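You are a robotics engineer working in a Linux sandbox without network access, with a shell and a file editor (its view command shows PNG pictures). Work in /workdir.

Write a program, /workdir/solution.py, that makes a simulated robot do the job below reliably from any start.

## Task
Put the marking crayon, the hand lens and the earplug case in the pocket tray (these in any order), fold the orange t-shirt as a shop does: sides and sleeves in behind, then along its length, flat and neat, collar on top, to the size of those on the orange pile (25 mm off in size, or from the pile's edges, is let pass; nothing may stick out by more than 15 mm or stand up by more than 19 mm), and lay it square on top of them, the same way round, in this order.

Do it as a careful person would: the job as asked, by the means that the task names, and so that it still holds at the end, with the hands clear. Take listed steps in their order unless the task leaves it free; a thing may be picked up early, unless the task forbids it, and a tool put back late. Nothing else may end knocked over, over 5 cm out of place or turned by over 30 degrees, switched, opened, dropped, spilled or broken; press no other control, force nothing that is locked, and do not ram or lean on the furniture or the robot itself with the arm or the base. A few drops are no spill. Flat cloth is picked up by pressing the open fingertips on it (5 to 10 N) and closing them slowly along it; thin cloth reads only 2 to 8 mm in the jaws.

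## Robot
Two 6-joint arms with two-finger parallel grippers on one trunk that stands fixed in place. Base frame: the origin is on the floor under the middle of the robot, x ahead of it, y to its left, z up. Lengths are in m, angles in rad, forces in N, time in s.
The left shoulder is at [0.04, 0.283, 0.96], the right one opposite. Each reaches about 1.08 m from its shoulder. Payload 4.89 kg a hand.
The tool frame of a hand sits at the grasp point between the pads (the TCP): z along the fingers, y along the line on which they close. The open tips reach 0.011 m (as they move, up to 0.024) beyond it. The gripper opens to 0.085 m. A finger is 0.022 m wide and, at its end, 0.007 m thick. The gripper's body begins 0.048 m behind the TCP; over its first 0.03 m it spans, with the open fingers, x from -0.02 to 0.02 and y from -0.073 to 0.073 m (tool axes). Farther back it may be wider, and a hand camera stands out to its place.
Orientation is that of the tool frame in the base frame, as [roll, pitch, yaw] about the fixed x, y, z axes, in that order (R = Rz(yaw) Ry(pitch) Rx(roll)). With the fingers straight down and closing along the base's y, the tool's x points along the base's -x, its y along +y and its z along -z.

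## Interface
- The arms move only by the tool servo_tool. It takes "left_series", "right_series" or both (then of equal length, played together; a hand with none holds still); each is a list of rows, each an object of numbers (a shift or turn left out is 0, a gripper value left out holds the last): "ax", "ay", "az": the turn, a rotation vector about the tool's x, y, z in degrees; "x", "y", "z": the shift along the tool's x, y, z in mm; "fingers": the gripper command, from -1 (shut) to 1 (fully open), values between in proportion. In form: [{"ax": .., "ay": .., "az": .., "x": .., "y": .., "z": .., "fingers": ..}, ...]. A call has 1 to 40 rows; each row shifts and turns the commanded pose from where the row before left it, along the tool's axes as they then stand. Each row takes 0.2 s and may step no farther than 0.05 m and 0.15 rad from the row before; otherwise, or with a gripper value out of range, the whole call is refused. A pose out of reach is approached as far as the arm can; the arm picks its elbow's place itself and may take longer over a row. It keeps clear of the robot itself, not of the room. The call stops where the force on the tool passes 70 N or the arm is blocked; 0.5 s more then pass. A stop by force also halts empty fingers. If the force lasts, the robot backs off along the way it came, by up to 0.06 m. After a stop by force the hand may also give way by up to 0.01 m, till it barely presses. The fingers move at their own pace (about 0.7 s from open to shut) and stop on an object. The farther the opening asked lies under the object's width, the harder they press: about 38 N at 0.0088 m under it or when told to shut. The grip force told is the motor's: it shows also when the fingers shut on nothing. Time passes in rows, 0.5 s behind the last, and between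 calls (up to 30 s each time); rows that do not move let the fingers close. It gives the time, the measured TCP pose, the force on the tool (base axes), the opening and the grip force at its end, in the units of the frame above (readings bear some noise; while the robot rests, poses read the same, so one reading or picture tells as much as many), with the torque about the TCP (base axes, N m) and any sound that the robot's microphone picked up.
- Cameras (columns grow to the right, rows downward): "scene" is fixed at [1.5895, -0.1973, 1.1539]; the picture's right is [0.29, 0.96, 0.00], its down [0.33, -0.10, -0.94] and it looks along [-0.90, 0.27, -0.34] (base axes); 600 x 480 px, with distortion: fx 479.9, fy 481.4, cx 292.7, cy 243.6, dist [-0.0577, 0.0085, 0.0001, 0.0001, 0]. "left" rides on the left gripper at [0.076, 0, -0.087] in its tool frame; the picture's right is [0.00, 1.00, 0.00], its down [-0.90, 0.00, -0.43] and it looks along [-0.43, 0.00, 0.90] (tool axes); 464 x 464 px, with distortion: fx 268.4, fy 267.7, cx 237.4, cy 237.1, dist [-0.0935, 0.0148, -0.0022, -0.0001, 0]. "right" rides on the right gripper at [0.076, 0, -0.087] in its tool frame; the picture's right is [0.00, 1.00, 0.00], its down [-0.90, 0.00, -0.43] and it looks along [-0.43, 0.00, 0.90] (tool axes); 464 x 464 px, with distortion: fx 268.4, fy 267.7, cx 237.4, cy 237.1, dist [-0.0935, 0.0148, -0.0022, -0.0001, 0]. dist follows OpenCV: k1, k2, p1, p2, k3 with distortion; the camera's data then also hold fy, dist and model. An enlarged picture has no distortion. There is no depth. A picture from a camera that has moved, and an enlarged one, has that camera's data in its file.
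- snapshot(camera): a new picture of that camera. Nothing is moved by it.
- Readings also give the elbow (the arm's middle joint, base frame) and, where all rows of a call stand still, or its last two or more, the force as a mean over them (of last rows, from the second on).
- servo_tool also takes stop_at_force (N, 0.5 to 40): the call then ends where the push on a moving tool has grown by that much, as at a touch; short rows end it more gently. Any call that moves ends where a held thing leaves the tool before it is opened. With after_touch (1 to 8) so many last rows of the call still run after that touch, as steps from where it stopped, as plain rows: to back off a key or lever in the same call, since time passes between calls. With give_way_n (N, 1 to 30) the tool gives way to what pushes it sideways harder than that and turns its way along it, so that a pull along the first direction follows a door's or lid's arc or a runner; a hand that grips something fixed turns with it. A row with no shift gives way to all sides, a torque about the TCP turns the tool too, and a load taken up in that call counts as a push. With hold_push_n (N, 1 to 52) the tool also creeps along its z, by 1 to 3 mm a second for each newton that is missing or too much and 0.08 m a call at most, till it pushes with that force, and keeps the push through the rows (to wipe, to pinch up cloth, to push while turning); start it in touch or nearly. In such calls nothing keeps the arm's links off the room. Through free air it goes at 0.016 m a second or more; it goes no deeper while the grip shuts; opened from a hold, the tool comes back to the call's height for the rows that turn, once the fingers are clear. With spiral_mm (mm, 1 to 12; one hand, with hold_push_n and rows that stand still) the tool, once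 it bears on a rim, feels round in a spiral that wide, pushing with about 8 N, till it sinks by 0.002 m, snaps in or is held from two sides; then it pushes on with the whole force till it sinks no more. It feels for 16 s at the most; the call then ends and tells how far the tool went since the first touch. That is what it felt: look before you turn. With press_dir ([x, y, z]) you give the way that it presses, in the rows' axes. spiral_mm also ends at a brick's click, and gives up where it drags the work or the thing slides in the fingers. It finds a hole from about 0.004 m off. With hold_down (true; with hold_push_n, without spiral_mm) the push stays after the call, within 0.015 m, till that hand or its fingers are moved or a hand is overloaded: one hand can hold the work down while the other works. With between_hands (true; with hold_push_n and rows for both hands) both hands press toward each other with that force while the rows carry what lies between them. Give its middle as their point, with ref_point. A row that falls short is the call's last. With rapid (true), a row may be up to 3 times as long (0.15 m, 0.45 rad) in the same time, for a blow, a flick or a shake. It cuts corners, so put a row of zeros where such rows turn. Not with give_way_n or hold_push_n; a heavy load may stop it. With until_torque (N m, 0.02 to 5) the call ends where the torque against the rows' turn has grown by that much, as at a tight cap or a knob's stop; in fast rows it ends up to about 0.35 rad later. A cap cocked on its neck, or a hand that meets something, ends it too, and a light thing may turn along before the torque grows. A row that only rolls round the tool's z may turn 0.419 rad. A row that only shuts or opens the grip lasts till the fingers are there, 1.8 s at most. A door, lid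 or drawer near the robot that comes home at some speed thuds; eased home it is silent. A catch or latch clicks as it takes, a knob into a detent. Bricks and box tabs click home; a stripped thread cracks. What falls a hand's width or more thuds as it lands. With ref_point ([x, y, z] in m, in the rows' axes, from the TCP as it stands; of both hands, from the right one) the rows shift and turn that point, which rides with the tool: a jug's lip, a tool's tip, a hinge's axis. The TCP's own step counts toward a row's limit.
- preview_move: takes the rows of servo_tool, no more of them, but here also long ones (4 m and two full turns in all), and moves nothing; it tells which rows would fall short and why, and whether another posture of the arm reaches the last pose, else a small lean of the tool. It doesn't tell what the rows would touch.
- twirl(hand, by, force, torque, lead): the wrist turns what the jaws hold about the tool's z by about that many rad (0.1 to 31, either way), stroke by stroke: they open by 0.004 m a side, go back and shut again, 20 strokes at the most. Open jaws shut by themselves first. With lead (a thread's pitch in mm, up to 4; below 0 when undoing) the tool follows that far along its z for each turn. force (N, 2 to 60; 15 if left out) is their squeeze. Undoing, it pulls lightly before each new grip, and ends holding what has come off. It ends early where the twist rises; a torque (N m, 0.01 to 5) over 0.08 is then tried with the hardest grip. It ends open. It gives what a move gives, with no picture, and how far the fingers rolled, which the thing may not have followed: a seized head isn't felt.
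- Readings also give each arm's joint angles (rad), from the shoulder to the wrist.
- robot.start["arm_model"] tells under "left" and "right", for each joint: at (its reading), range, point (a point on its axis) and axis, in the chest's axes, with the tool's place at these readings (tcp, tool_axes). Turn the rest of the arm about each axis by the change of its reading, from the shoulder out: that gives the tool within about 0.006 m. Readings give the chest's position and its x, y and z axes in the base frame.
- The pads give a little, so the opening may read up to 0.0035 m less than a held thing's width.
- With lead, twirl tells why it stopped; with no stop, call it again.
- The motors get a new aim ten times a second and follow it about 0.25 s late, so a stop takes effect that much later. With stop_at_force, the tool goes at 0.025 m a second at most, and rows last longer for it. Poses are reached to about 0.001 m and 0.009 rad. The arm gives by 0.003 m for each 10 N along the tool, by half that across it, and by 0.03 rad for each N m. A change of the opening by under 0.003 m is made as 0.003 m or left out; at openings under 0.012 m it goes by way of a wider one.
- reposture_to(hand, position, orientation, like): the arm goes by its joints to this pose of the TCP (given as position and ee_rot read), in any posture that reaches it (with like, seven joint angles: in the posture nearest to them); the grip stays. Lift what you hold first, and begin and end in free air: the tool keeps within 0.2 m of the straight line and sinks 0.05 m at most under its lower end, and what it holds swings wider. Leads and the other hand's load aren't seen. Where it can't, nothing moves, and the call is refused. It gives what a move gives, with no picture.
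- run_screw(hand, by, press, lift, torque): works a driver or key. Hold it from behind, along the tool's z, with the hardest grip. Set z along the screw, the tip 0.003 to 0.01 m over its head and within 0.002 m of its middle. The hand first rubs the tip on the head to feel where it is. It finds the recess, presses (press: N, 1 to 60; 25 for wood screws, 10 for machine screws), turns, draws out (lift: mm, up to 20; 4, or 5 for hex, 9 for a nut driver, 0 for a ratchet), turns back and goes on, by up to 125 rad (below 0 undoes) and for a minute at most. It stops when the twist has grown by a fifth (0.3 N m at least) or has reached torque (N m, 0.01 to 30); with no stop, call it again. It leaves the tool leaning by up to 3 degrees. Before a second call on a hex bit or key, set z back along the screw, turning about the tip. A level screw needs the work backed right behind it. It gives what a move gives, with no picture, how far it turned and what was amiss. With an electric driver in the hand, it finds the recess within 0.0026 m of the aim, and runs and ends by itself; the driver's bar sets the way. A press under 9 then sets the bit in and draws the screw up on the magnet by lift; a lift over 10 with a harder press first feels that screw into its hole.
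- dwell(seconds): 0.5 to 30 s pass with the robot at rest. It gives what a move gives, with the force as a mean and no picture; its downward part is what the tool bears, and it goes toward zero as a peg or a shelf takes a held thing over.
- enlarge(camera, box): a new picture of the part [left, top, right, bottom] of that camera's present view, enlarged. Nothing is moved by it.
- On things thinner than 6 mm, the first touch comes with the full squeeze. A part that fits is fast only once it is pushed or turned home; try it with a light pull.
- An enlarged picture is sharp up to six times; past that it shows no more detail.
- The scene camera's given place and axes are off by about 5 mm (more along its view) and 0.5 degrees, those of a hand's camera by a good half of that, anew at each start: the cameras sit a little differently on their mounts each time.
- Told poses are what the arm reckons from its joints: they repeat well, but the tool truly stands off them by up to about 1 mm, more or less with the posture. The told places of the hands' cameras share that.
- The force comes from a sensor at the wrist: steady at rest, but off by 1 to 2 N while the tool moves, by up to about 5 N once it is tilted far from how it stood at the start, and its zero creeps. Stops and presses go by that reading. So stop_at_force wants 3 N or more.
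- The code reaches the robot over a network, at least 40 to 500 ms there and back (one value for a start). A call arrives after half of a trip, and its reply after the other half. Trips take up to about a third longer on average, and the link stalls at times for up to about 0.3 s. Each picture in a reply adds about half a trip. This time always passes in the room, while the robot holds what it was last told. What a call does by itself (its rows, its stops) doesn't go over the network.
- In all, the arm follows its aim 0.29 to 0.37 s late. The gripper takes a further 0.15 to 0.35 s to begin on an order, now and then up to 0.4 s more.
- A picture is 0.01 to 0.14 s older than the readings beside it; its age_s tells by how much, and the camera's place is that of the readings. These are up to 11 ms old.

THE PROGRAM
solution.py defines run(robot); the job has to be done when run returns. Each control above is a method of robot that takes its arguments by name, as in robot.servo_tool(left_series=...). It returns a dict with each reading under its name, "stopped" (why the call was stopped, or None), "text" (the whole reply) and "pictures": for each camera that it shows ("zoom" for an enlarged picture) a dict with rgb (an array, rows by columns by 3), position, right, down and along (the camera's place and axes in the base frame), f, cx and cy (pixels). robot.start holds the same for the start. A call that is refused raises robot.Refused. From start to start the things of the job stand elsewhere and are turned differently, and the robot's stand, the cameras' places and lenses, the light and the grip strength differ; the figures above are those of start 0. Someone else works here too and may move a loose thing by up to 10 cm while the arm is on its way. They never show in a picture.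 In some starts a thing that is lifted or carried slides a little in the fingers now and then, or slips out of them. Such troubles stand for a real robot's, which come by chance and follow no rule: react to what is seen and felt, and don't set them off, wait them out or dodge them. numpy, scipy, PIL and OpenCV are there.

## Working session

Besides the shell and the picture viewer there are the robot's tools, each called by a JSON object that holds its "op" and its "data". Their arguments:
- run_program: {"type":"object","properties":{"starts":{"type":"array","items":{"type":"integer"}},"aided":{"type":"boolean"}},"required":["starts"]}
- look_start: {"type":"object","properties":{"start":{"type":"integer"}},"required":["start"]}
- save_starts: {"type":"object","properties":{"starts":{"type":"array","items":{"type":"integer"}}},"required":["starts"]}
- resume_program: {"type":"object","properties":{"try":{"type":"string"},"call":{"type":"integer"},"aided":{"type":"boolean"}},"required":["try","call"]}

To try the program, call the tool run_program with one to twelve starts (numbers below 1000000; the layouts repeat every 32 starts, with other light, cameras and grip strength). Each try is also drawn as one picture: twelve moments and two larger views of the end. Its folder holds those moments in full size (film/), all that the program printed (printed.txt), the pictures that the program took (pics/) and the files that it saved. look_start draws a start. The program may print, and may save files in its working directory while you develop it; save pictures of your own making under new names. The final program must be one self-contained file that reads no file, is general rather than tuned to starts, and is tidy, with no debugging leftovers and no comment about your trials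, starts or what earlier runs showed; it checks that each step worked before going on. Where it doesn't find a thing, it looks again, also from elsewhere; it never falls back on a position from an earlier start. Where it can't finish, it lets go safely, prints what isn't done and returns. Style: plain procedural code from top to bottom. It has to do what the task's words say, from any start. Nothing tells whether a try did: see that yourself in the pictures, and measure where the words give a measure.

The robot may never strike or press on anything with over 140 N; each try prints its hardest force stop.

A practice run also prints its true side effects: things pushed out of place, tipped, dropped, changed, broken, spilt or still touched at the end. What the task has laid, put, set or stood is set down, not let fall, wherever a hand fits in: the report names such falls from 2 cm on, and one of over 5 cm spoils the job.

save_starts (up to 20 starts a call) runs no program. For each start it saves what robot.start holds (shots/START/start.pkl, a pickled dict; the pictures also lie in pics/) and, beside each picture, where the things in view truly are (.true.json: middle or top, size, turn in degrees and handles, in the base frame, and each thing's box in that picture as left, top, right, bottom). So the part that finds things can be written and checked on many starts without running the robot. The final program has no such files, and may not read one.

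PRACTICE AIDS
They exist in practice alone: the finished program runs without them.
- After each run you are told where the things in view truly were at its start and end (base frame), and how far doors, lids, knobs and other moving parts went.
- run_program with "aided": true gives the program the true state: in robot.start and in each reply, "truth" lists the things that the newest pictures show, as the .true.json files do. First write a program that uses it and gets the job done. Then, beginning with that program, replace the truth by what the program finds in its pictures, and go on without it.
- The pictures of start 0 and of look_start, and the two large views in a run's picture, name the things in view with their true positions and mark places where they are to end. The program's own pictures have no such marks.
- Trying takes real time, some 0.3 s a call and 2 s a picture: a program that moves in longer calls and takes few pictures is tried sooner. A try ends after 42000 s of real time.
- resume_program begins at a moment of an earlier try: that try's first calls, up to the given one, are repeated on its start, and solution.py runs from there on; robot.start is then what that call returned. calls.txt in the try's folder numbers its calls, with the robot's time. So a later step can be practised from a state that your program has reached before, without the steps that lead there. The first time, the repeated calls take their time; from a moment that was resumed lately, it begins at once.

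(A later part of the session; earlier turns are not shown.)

View /workdir/tmp/s1.png

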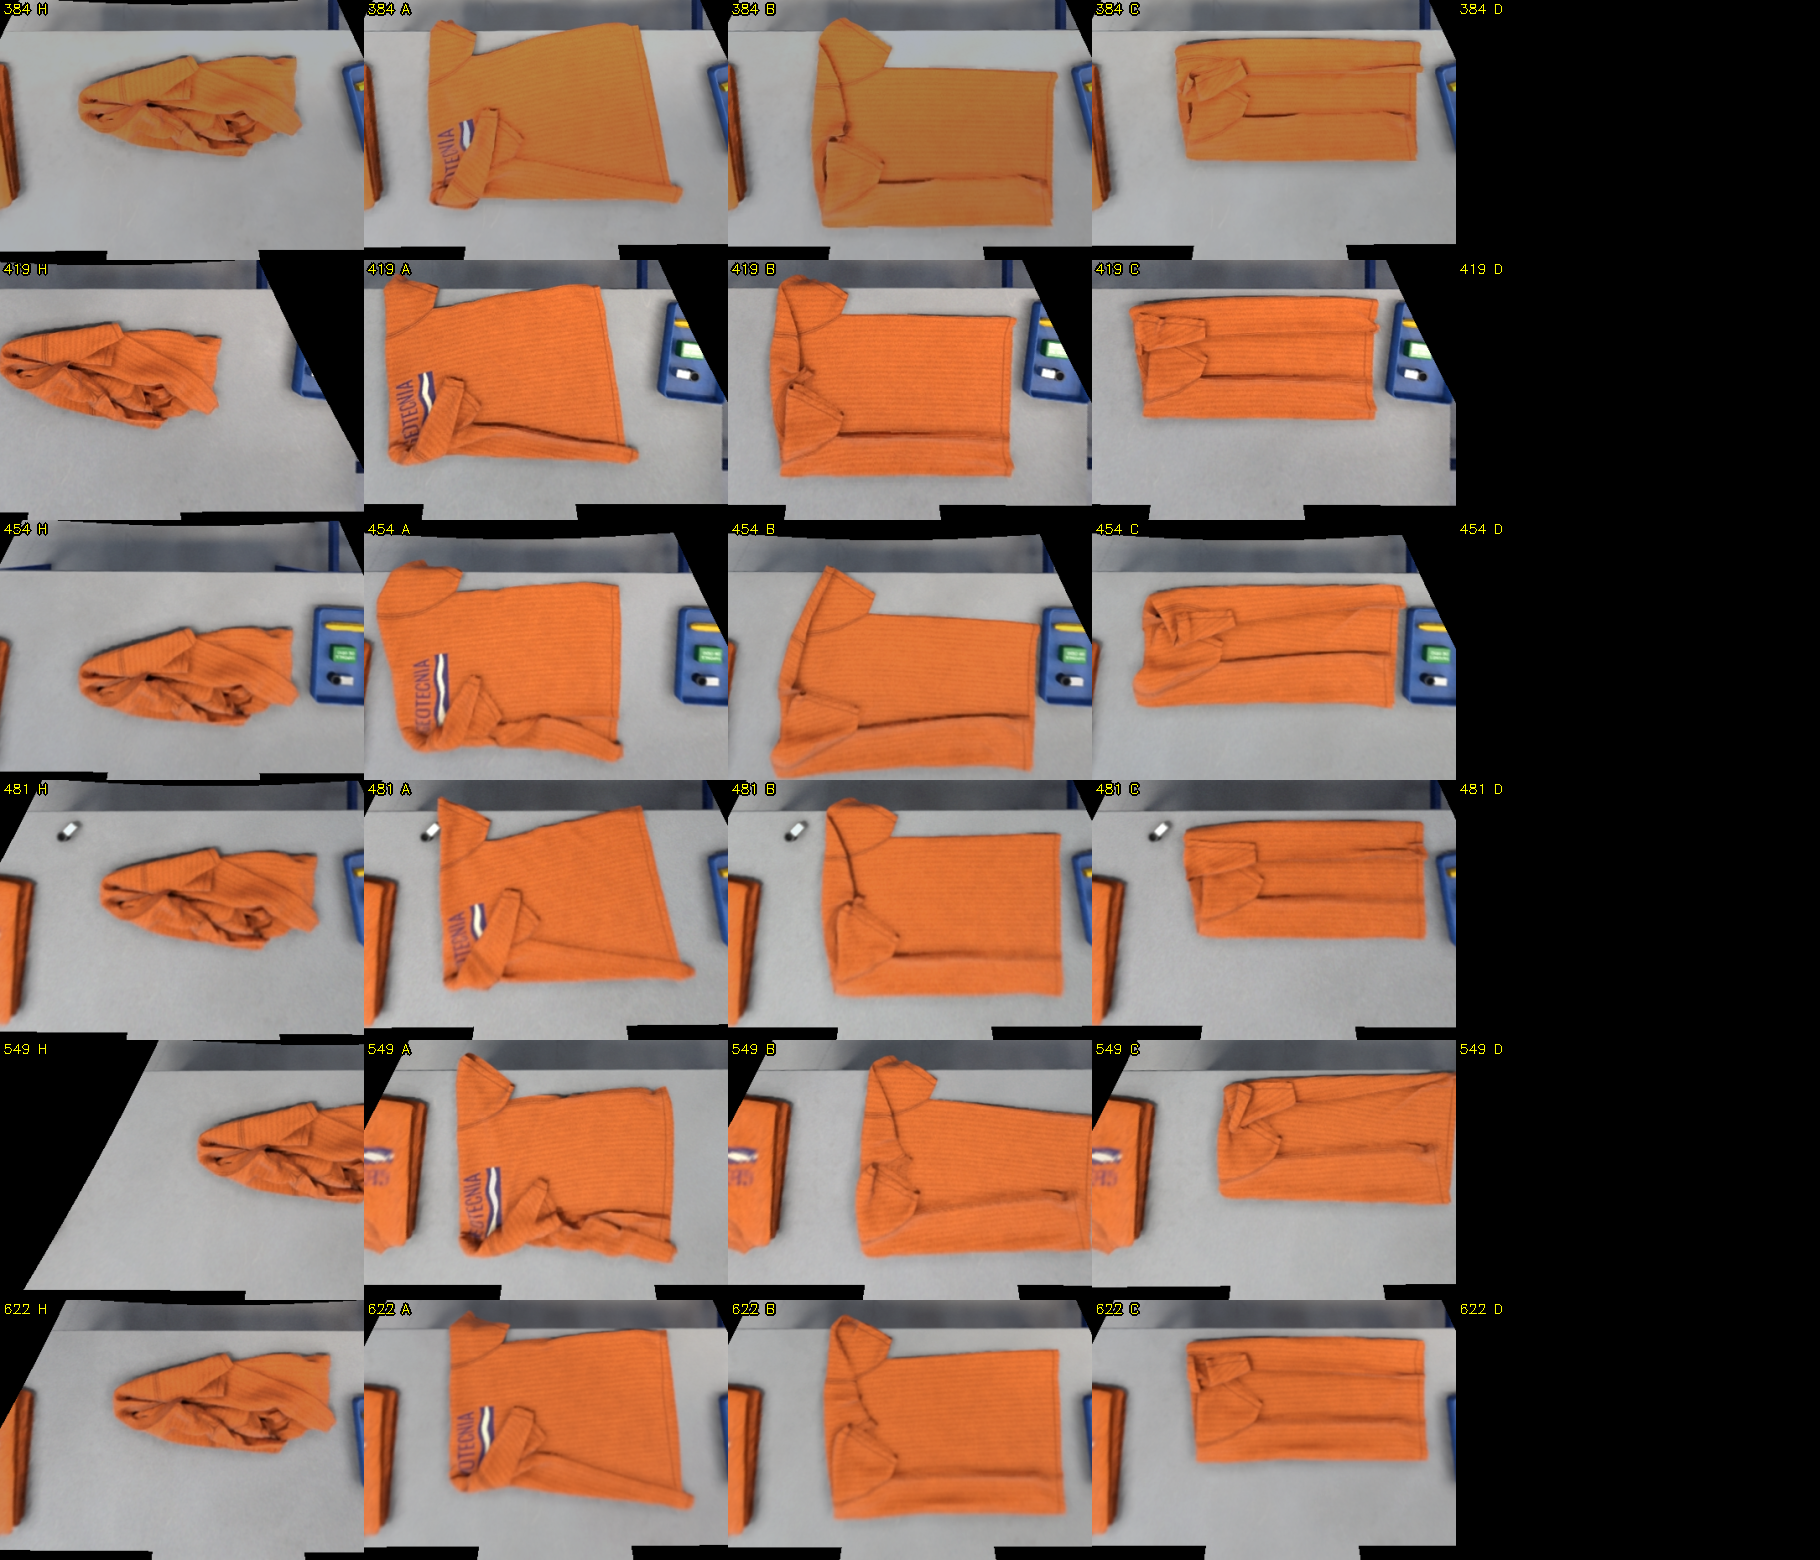

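```bash
cd /workdir; python3 dev/sheet.py 013 tmp/s1.png A,B,C,Dlift,D,X 520,593,668,694,723,765 220; for d in runs/013_start*; do echo $d $(tail -n 12 $d/log.txt | grep -E "Trouble|Error" | cut -c1-100) $(tail -n1 $d/log.txt | cut -c1-20); done; python3 dev/sheet.py 010 tmp/s2.png A all 230 4
```

```text
runs/013_start384 raise Trouble("the cloth slipped or the hands were stopped") <run_path>.Trouble: the cloth slipped or the hands were stopped [5664|351.2] X l [0.
runs/013_start419 raise Trouble("the cloth slipped or the hands were stopped") <run_path>.Trouble: the cloth slipped or the hands were stopped [4645|318.2] X l [0.
runs/013_start454 raise Trouble("the cloth slipped or the hands were stopped") <run_path>.Trouble: the cloth slipped or the hands were stopped [5270|311.6] X l [0.
runs/013_start481 raise Trouble("the cloth slipped or the hands were stopped") <run_path>.Trouble: the cloth slipped or the hands were stopped [5017|404.5] X l [0.
runs/013_start520 raise Trouble("the cloth slipped or the hands were stopped") <run_path>.Trouble: the cloth slipped or the hands were stopped [5488|331.0] X l [0.
runs/013_start549 raise Trouble("the cloth slipped or the hands were stopped") <run_path>.Trouble: the cloth slipped or the hands were stopped [4483|275.0] X l [0.
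runs/013_start593 raise Trouble("the cloth slipped or the hands were stopped") <run_path>.Trouble: the cloth slipped or the hands were stopped [6831|486.0] X l [0.
runs/013_start622 raise Trouble("the cloth slipped or the hands were stopped") <run_path>.Trouble: the cloth slipped or the hands were stopped [4878|241.7] X l [0.
runs/013_start668 [6628|484.3] tray {'
runs/013_start694 raise Trouble("the cloth slipped or the hands were stopped") <run_path>.Trouble: the cloth slipped or the hands were stopped [5846|424.2] X l [0.
runs/013_start723 raise Trouble("the cloth slipped or the hands were stopped") <run_path>.Trouble: the cloth slipped or the hands were stopped [5731|341.4] X l [0.
runs/013_start765 raise Trouble("the cloth slipped or the hands were stopped") <run_path>.Trouble: the cloth slipped or the hands were stopped [6641|482.8] X l [0.
```

View /workdir/tmp/s1.png

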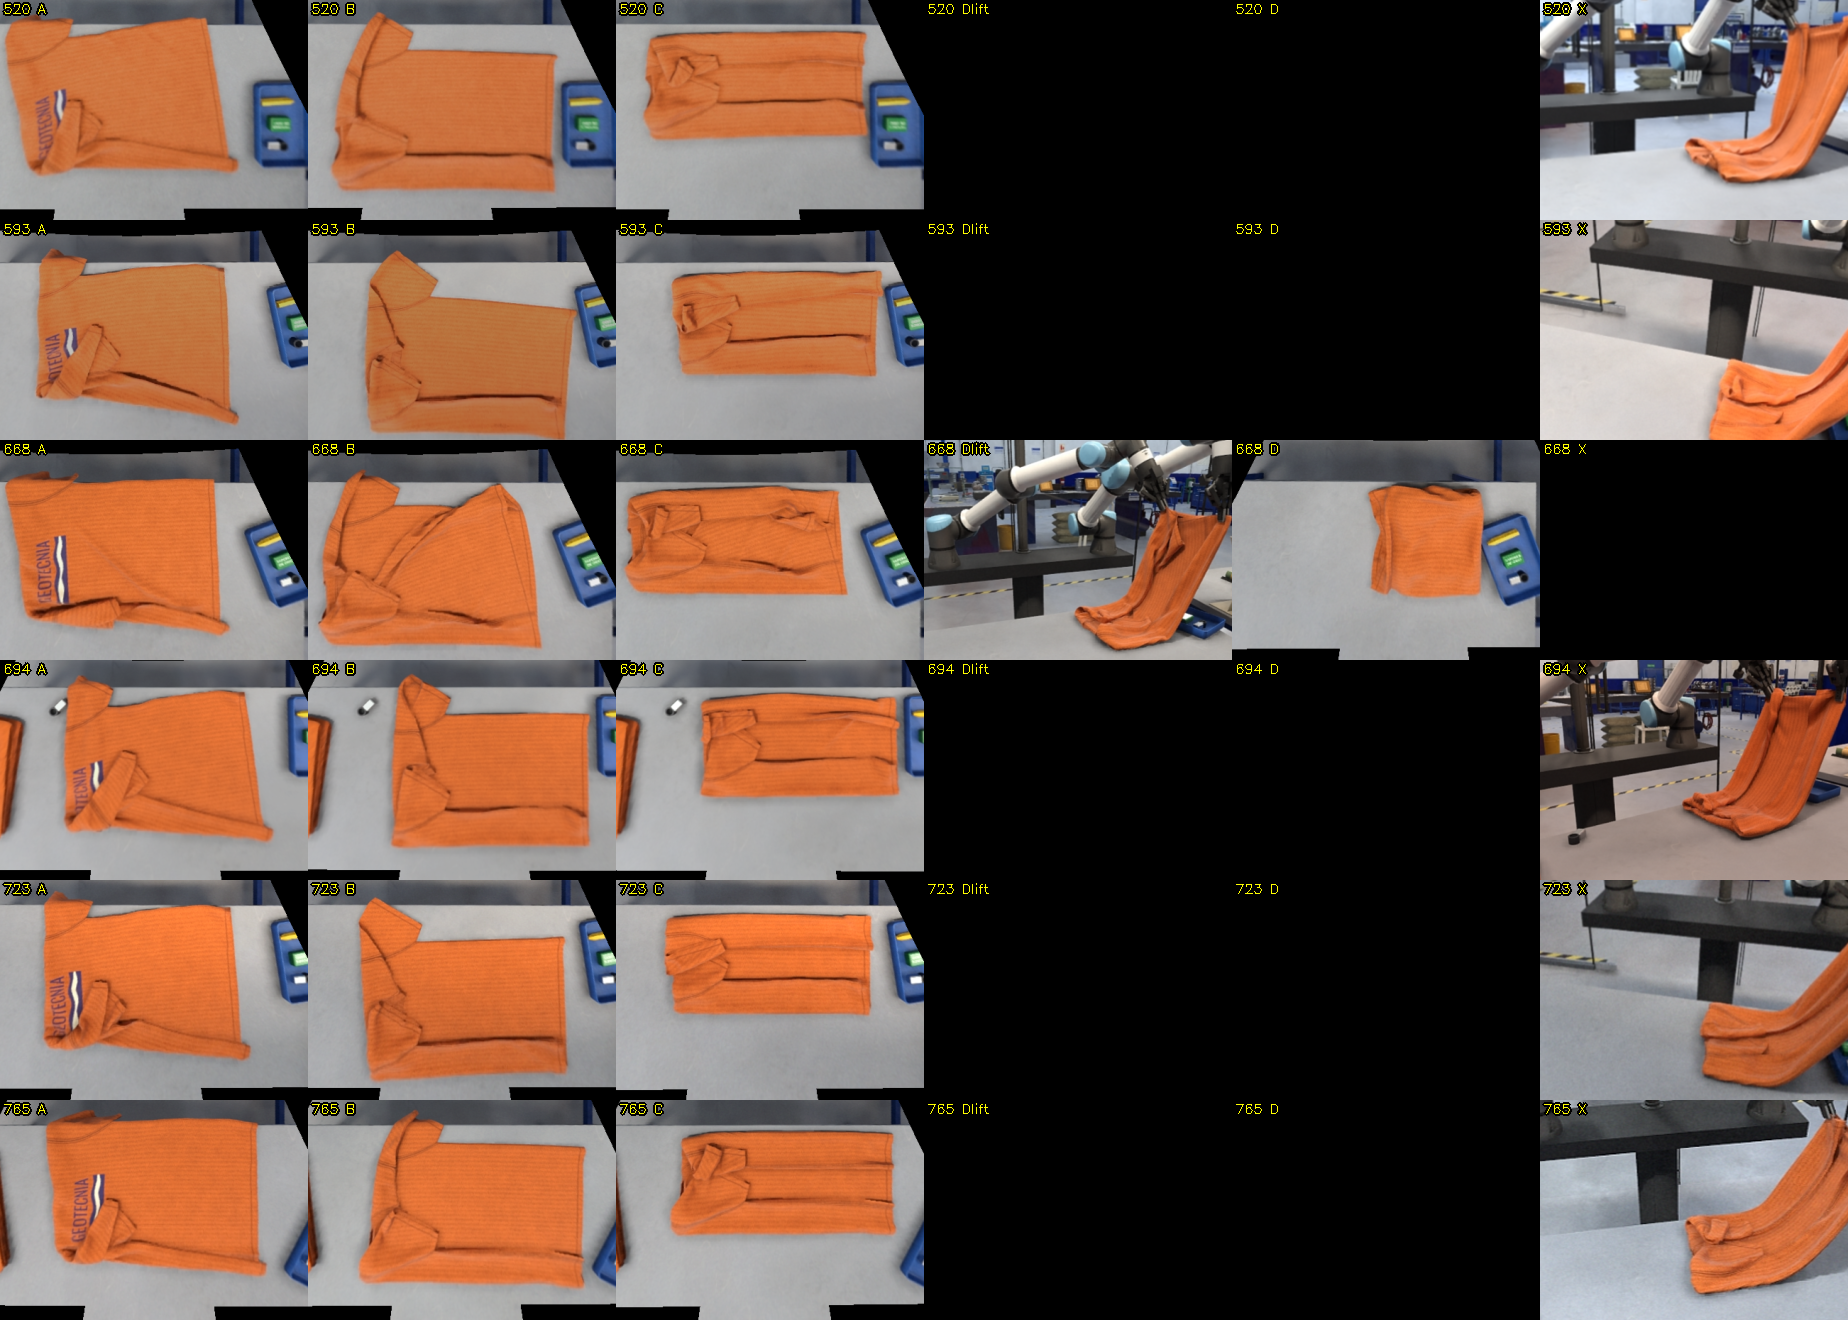

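```bash
cd /workdir; grep -A40 "strip {" runs/013_start668/log.txt | cut -c1-300; python3 - <<'E'
import cv2,glob,pickle,numpy as np,sys
sys.path.insert(0,'dev'); from view import *
d='runs/013_start668/'
ims=[]
for f in sorted(glob.glob(d+'p*_D*')):
    p=pickle.load(open(f,'rb'))[0]; print(f)
    a=p['rgb'][:,:,::-1]
    if 'scene' in f:
        q=np.array([0.72,0.05,0.82])-p['position']; z=q@p['along']
        u,v=p['cx']+p['f']*(q@p['right'])/z,p['cy']+p['f']*(q@p['down'])/z
        a=cv2.getRectSubPix(np.ascontiguousarray(a),(260,260),(float(u),float(v)))
    ims.append(cv2.resize(a,(464,464),interpolation=cv2.INTER_CUBIC))
cv2.imwrite('tmp/a.png',np.hstack(ims[1:5]))
E
```

```text
[3965|333.7] strip {'centre': array([ 0.79550124, -0.09603896]), 'heading': np.float64(90.02002068478443), 'length': np.float64(0.6239796951471394), 'width': np.float64(0.2930101154914425), 'stray': np.float64(0.010915088601260559), 'points': 0}
[3965|333.7] pinch [[0.916, 0.198], [0.675, 0.174]] [[0.92, 0.2, 0.77, 0.02, 0.0, 0.0], [0.67, 0.17, 0.77, 0.02, 30.0, 0.01]]
[4129|342.7] down l [0.916 0.197 0.762] F[-0.9, -0.1, 6.1] g56.0/2 | r [0.67  0.174 0.765] F[0.0, 1.5, 2.0] g55.2/0
[4564|348.6] shut l [0.916 0.197 0.766] F[-1.0, -1.2, 13.1] g4.0/20 | r [0.67  0.174 0.768] F[0.0, 0.0, 7.7] g4.8/4
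[4728|351.3] held l [0.916 0.197 0.78 ] F[-0.1, -0.4, -0.1] g4.0/20 | r [0.67  0.174 0.787] F[0.3, 1.1, 0.2] g4.8/4
[5072|358.2] again l [0.916 0.197 0.78 ] F[-0.2, -0.4, -0.1] g4.0/20 | r [0.67  0.174 0.787] F[0.8, 1.3, 0.3] g4.8/5
[5386|365.1] again l [0.916 0.197 0.78 ] F[-0.2, -0.3, -0.3] g4.0/20 | r [0.67  0.174 0.787] F[0.6, 1.0, 0.3] g4.8/5
[5587|372.0] again l [0.916 0.197 0.78 ] F[0.0, -0.2, -0.1] g4.0/20 | r [0.67  0.174 0.787] F[0.4, 1.2, 0.0] g4.8/4
[5719|376.1] Dlift l [0.913 0.366 1.115] F[-0.2, -0.8, 0.5] g4.0/20 | r [0.663 0.335 1.116] F[1.2, 1.0, 0.2] g4.8/4 [[0.74, 0.346, 1.091], [0.854, 0.368, 1.099], [0.749, 0.078, 0.748], [0.736, 0.111, 0.765]] [0.8, 0.065, 0.746] 1.113
[5833|379.8] collar -0.331 None [0.795 0.186] 0.169
[5932|382.5] Dlaid l [0.914 0.016 0.791] F[-0.8, -0.4, 0.6] g4.0/20 | r [ 0.666 -0.018  0.793] F[0.6, 1.7, 1.1] g4.8/5 [[0.722, -0.036, 0.766], [0.854, 0.013, 0.773], [0.749, 0.078, 0.746], [0.735, 0.109, 0.76]] [0.8, 0.065, 0.745] 0.809
[6019|389.6] D l [0.498 0.597 1.084] F[-0.2, 0.1, 0.3] g84.8/0 | r [0.658 0.051 1.22 ] F[0.0, 1.1, 0.1] g85.2/0 [[0.732, -0.037, 0.744], [0.853, -0.041, 0.742], [0.749, 0.078, 0.746], [0.735, 0.109, 0.76]] [0.8, 0.065, 0.746] 0.81
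[6019|389.6] sides [[2, 6, 3, -3, -4, -6, -5, -5, -2, 0, 2, 3, 4], [-2, 4, 4, 3, 0, -2, 7, 7, 3, 0, -3, -1, -1]]
[6019|389.6] packet {'centre': array([0.7945225 , 0.11086327]), 'heading': np.float64(88.56879738694413), 'length': np.float64(0.32834600658165947), 'width': np.float64(0.30420488216509556), 'stray': np.float64(0.006998440277645512), 'points': 0}
[6055|403.8] drawn l [0.5   0.6   1.079] F[-0.2, 0.0, 0.3] g84.8/0 | r [ 0.772 -0.248  0.786] F[-0.3, -5.0, 10.0] g86.4/1
[6064|405.8] pile {'centre': array([ 0.77373981, -0.2696514 ]), 'length': 0.3571538696289063, 'width': 0.2790255126953125, 'heading': 3.6329505443573}
[6087|413.8] drawn l [0.5   0.6   1.081] F[-0.3, 0.1, 0.3] g84.8/0 | r [ 0.77  -0.248  0.786] F[0.7, -3.2, 7.4] g86.0/1
[6095|415.8] pile {'centre': array([ 0.77042224, -0.24893529]), 'length': 0.358818115234375, 'width': 0.2790220947265625, 'heading': 3.7861123085021973}
[6095|415.8] pinch [[0.665, -0.026], [0.917, -0.018]] [[0.66, -0.03, 0.78, -1.43, 29.99, -0.75], [0.91, -0.02, 0.78, -1.43, 8.0, -0.2]]
[6141|422.7] down l [ 0.66  -0.026  0.777] F[-0.8, -0.3, 0.2] g54.8/0 | r [ 0.917 -0.018  0.773] F[0.3, 1.2, 1.3] g55.2/0
[6304|428.6] shut l [ 0.66  -0.026  0.777] F[-0.9, -0.2, 0.3] g0.0/16 | r [ 0.917 -0.018  0.773] F[0.4, 1.1, 1.8] g3.6/7
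[6346|430.7] held l [ 0.66  -0.026  0.799] F[-0.9, -0.1, 0.0] g0.0/16 | r [ 0.917 -0.018  0.795] F[0.0, 1.3, 0.4] g3.2/20
[6421|437.6] E l [0.499 0.6   1.08 ] F[0.2, -0.4, 0.2] g84.8/0 | r [ 0.64  -0.246  1.221] F[0.2, 1.4, 0.7] g85.2/0 [[0.732, -0.039, 0.744], [0.852, -0.042, 0.742], [0.749, 0.078, 0.746], [0.735, 0.109, 0.76]] [0.8, 0.065, 0.746] 0.81
[6421|437.6] push [ 0.033 -0.491] [array([ 7.41461739e-01, -6.42109262e-02,  7.58974976e-01, -8.39909945e+01,
        2.51243466e+00, -2.38681309e+01]), array([  0.83013868,  -0.58821754,   0.75897498, -83.99099445,
         2.51243466, -23.86813089])]
[6465|451.9] pushed l [0.498 0.6   1.08 ] F[-0.3, -0.2, 0.1] g84.8/0 | r [ 0.832 -0.583  0.771] F[-2.3, 13.3, 25.9] g88.0/1
[6479|456.1] pile {'centre': array([ 0.86107452, -0.69897998]), 'length': 0.3565037536621094, 'width': 0.3076287536621094, 'heading': 6.892422676086426}
[6479|456.1] push [-0.01  -0.034] [array([  0.87827054,  -0.49501468,   0.75897498, -83.99099445,
         2.51243466, -23.86813089]), array([  0.87740903,  -0.56885936,   0.75897498, -83.99099445,
         2.51243466, -23.86813089])]
[6501|464.1] pushed l [0.5  0.6  1.08] F[0.2, 0.1, 0.1] g84.8/0 | r [ 0.877 -0.568  0.762] F[-0.6, 4.0, 6.1] g85.6/1
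[6513|468.5] pile {'centre': array([ 0.85990039, -0.74142554]), 'length': 0.3563236694335937, 'width': 0.30810104370117186, 'heading': 6.263489723205566}
[6520|470.0] F l [0.5  0.6  1.08] F[0.1, 0.1, 0.4] g84.8/0 | r [ 0.729 -0.741  1.221] F[0.0, 1.0, 0.8] g85.2/0 [[0.732, -0.039, 0.744], [0.852, -0.042, 0.742], [0.749, 0.078, 0.746], [0.735, 0.109, 0.76]] [0.8, 0.065, 0.746] 0.81
[6608|479.8] tray drawn l [0.904 0.196 0.776] F[-0.3, -0.1, -0.2] g0.0/16 | r [ 0.73  -0.741  1.22 ] F[0.1, 1.5, 1.6] g85.2/0
[6628|484.3] tray {'centre': array([0.89136444, 0.24340594]), 'length': 0.22416053771972655, 'width': 0.1410363006591797, 'heading': 13.706960678100586}
runs/013_start668/p047_Dlift_scene.pkl
runs/013_start668/p048_Dlook_right.pkl
runs/013_start668/p049_Dlaid_scene.pkl
runs/013_start668/p050_D_right.pkl
runs/013_start668/p051_D_scene.pkl
```

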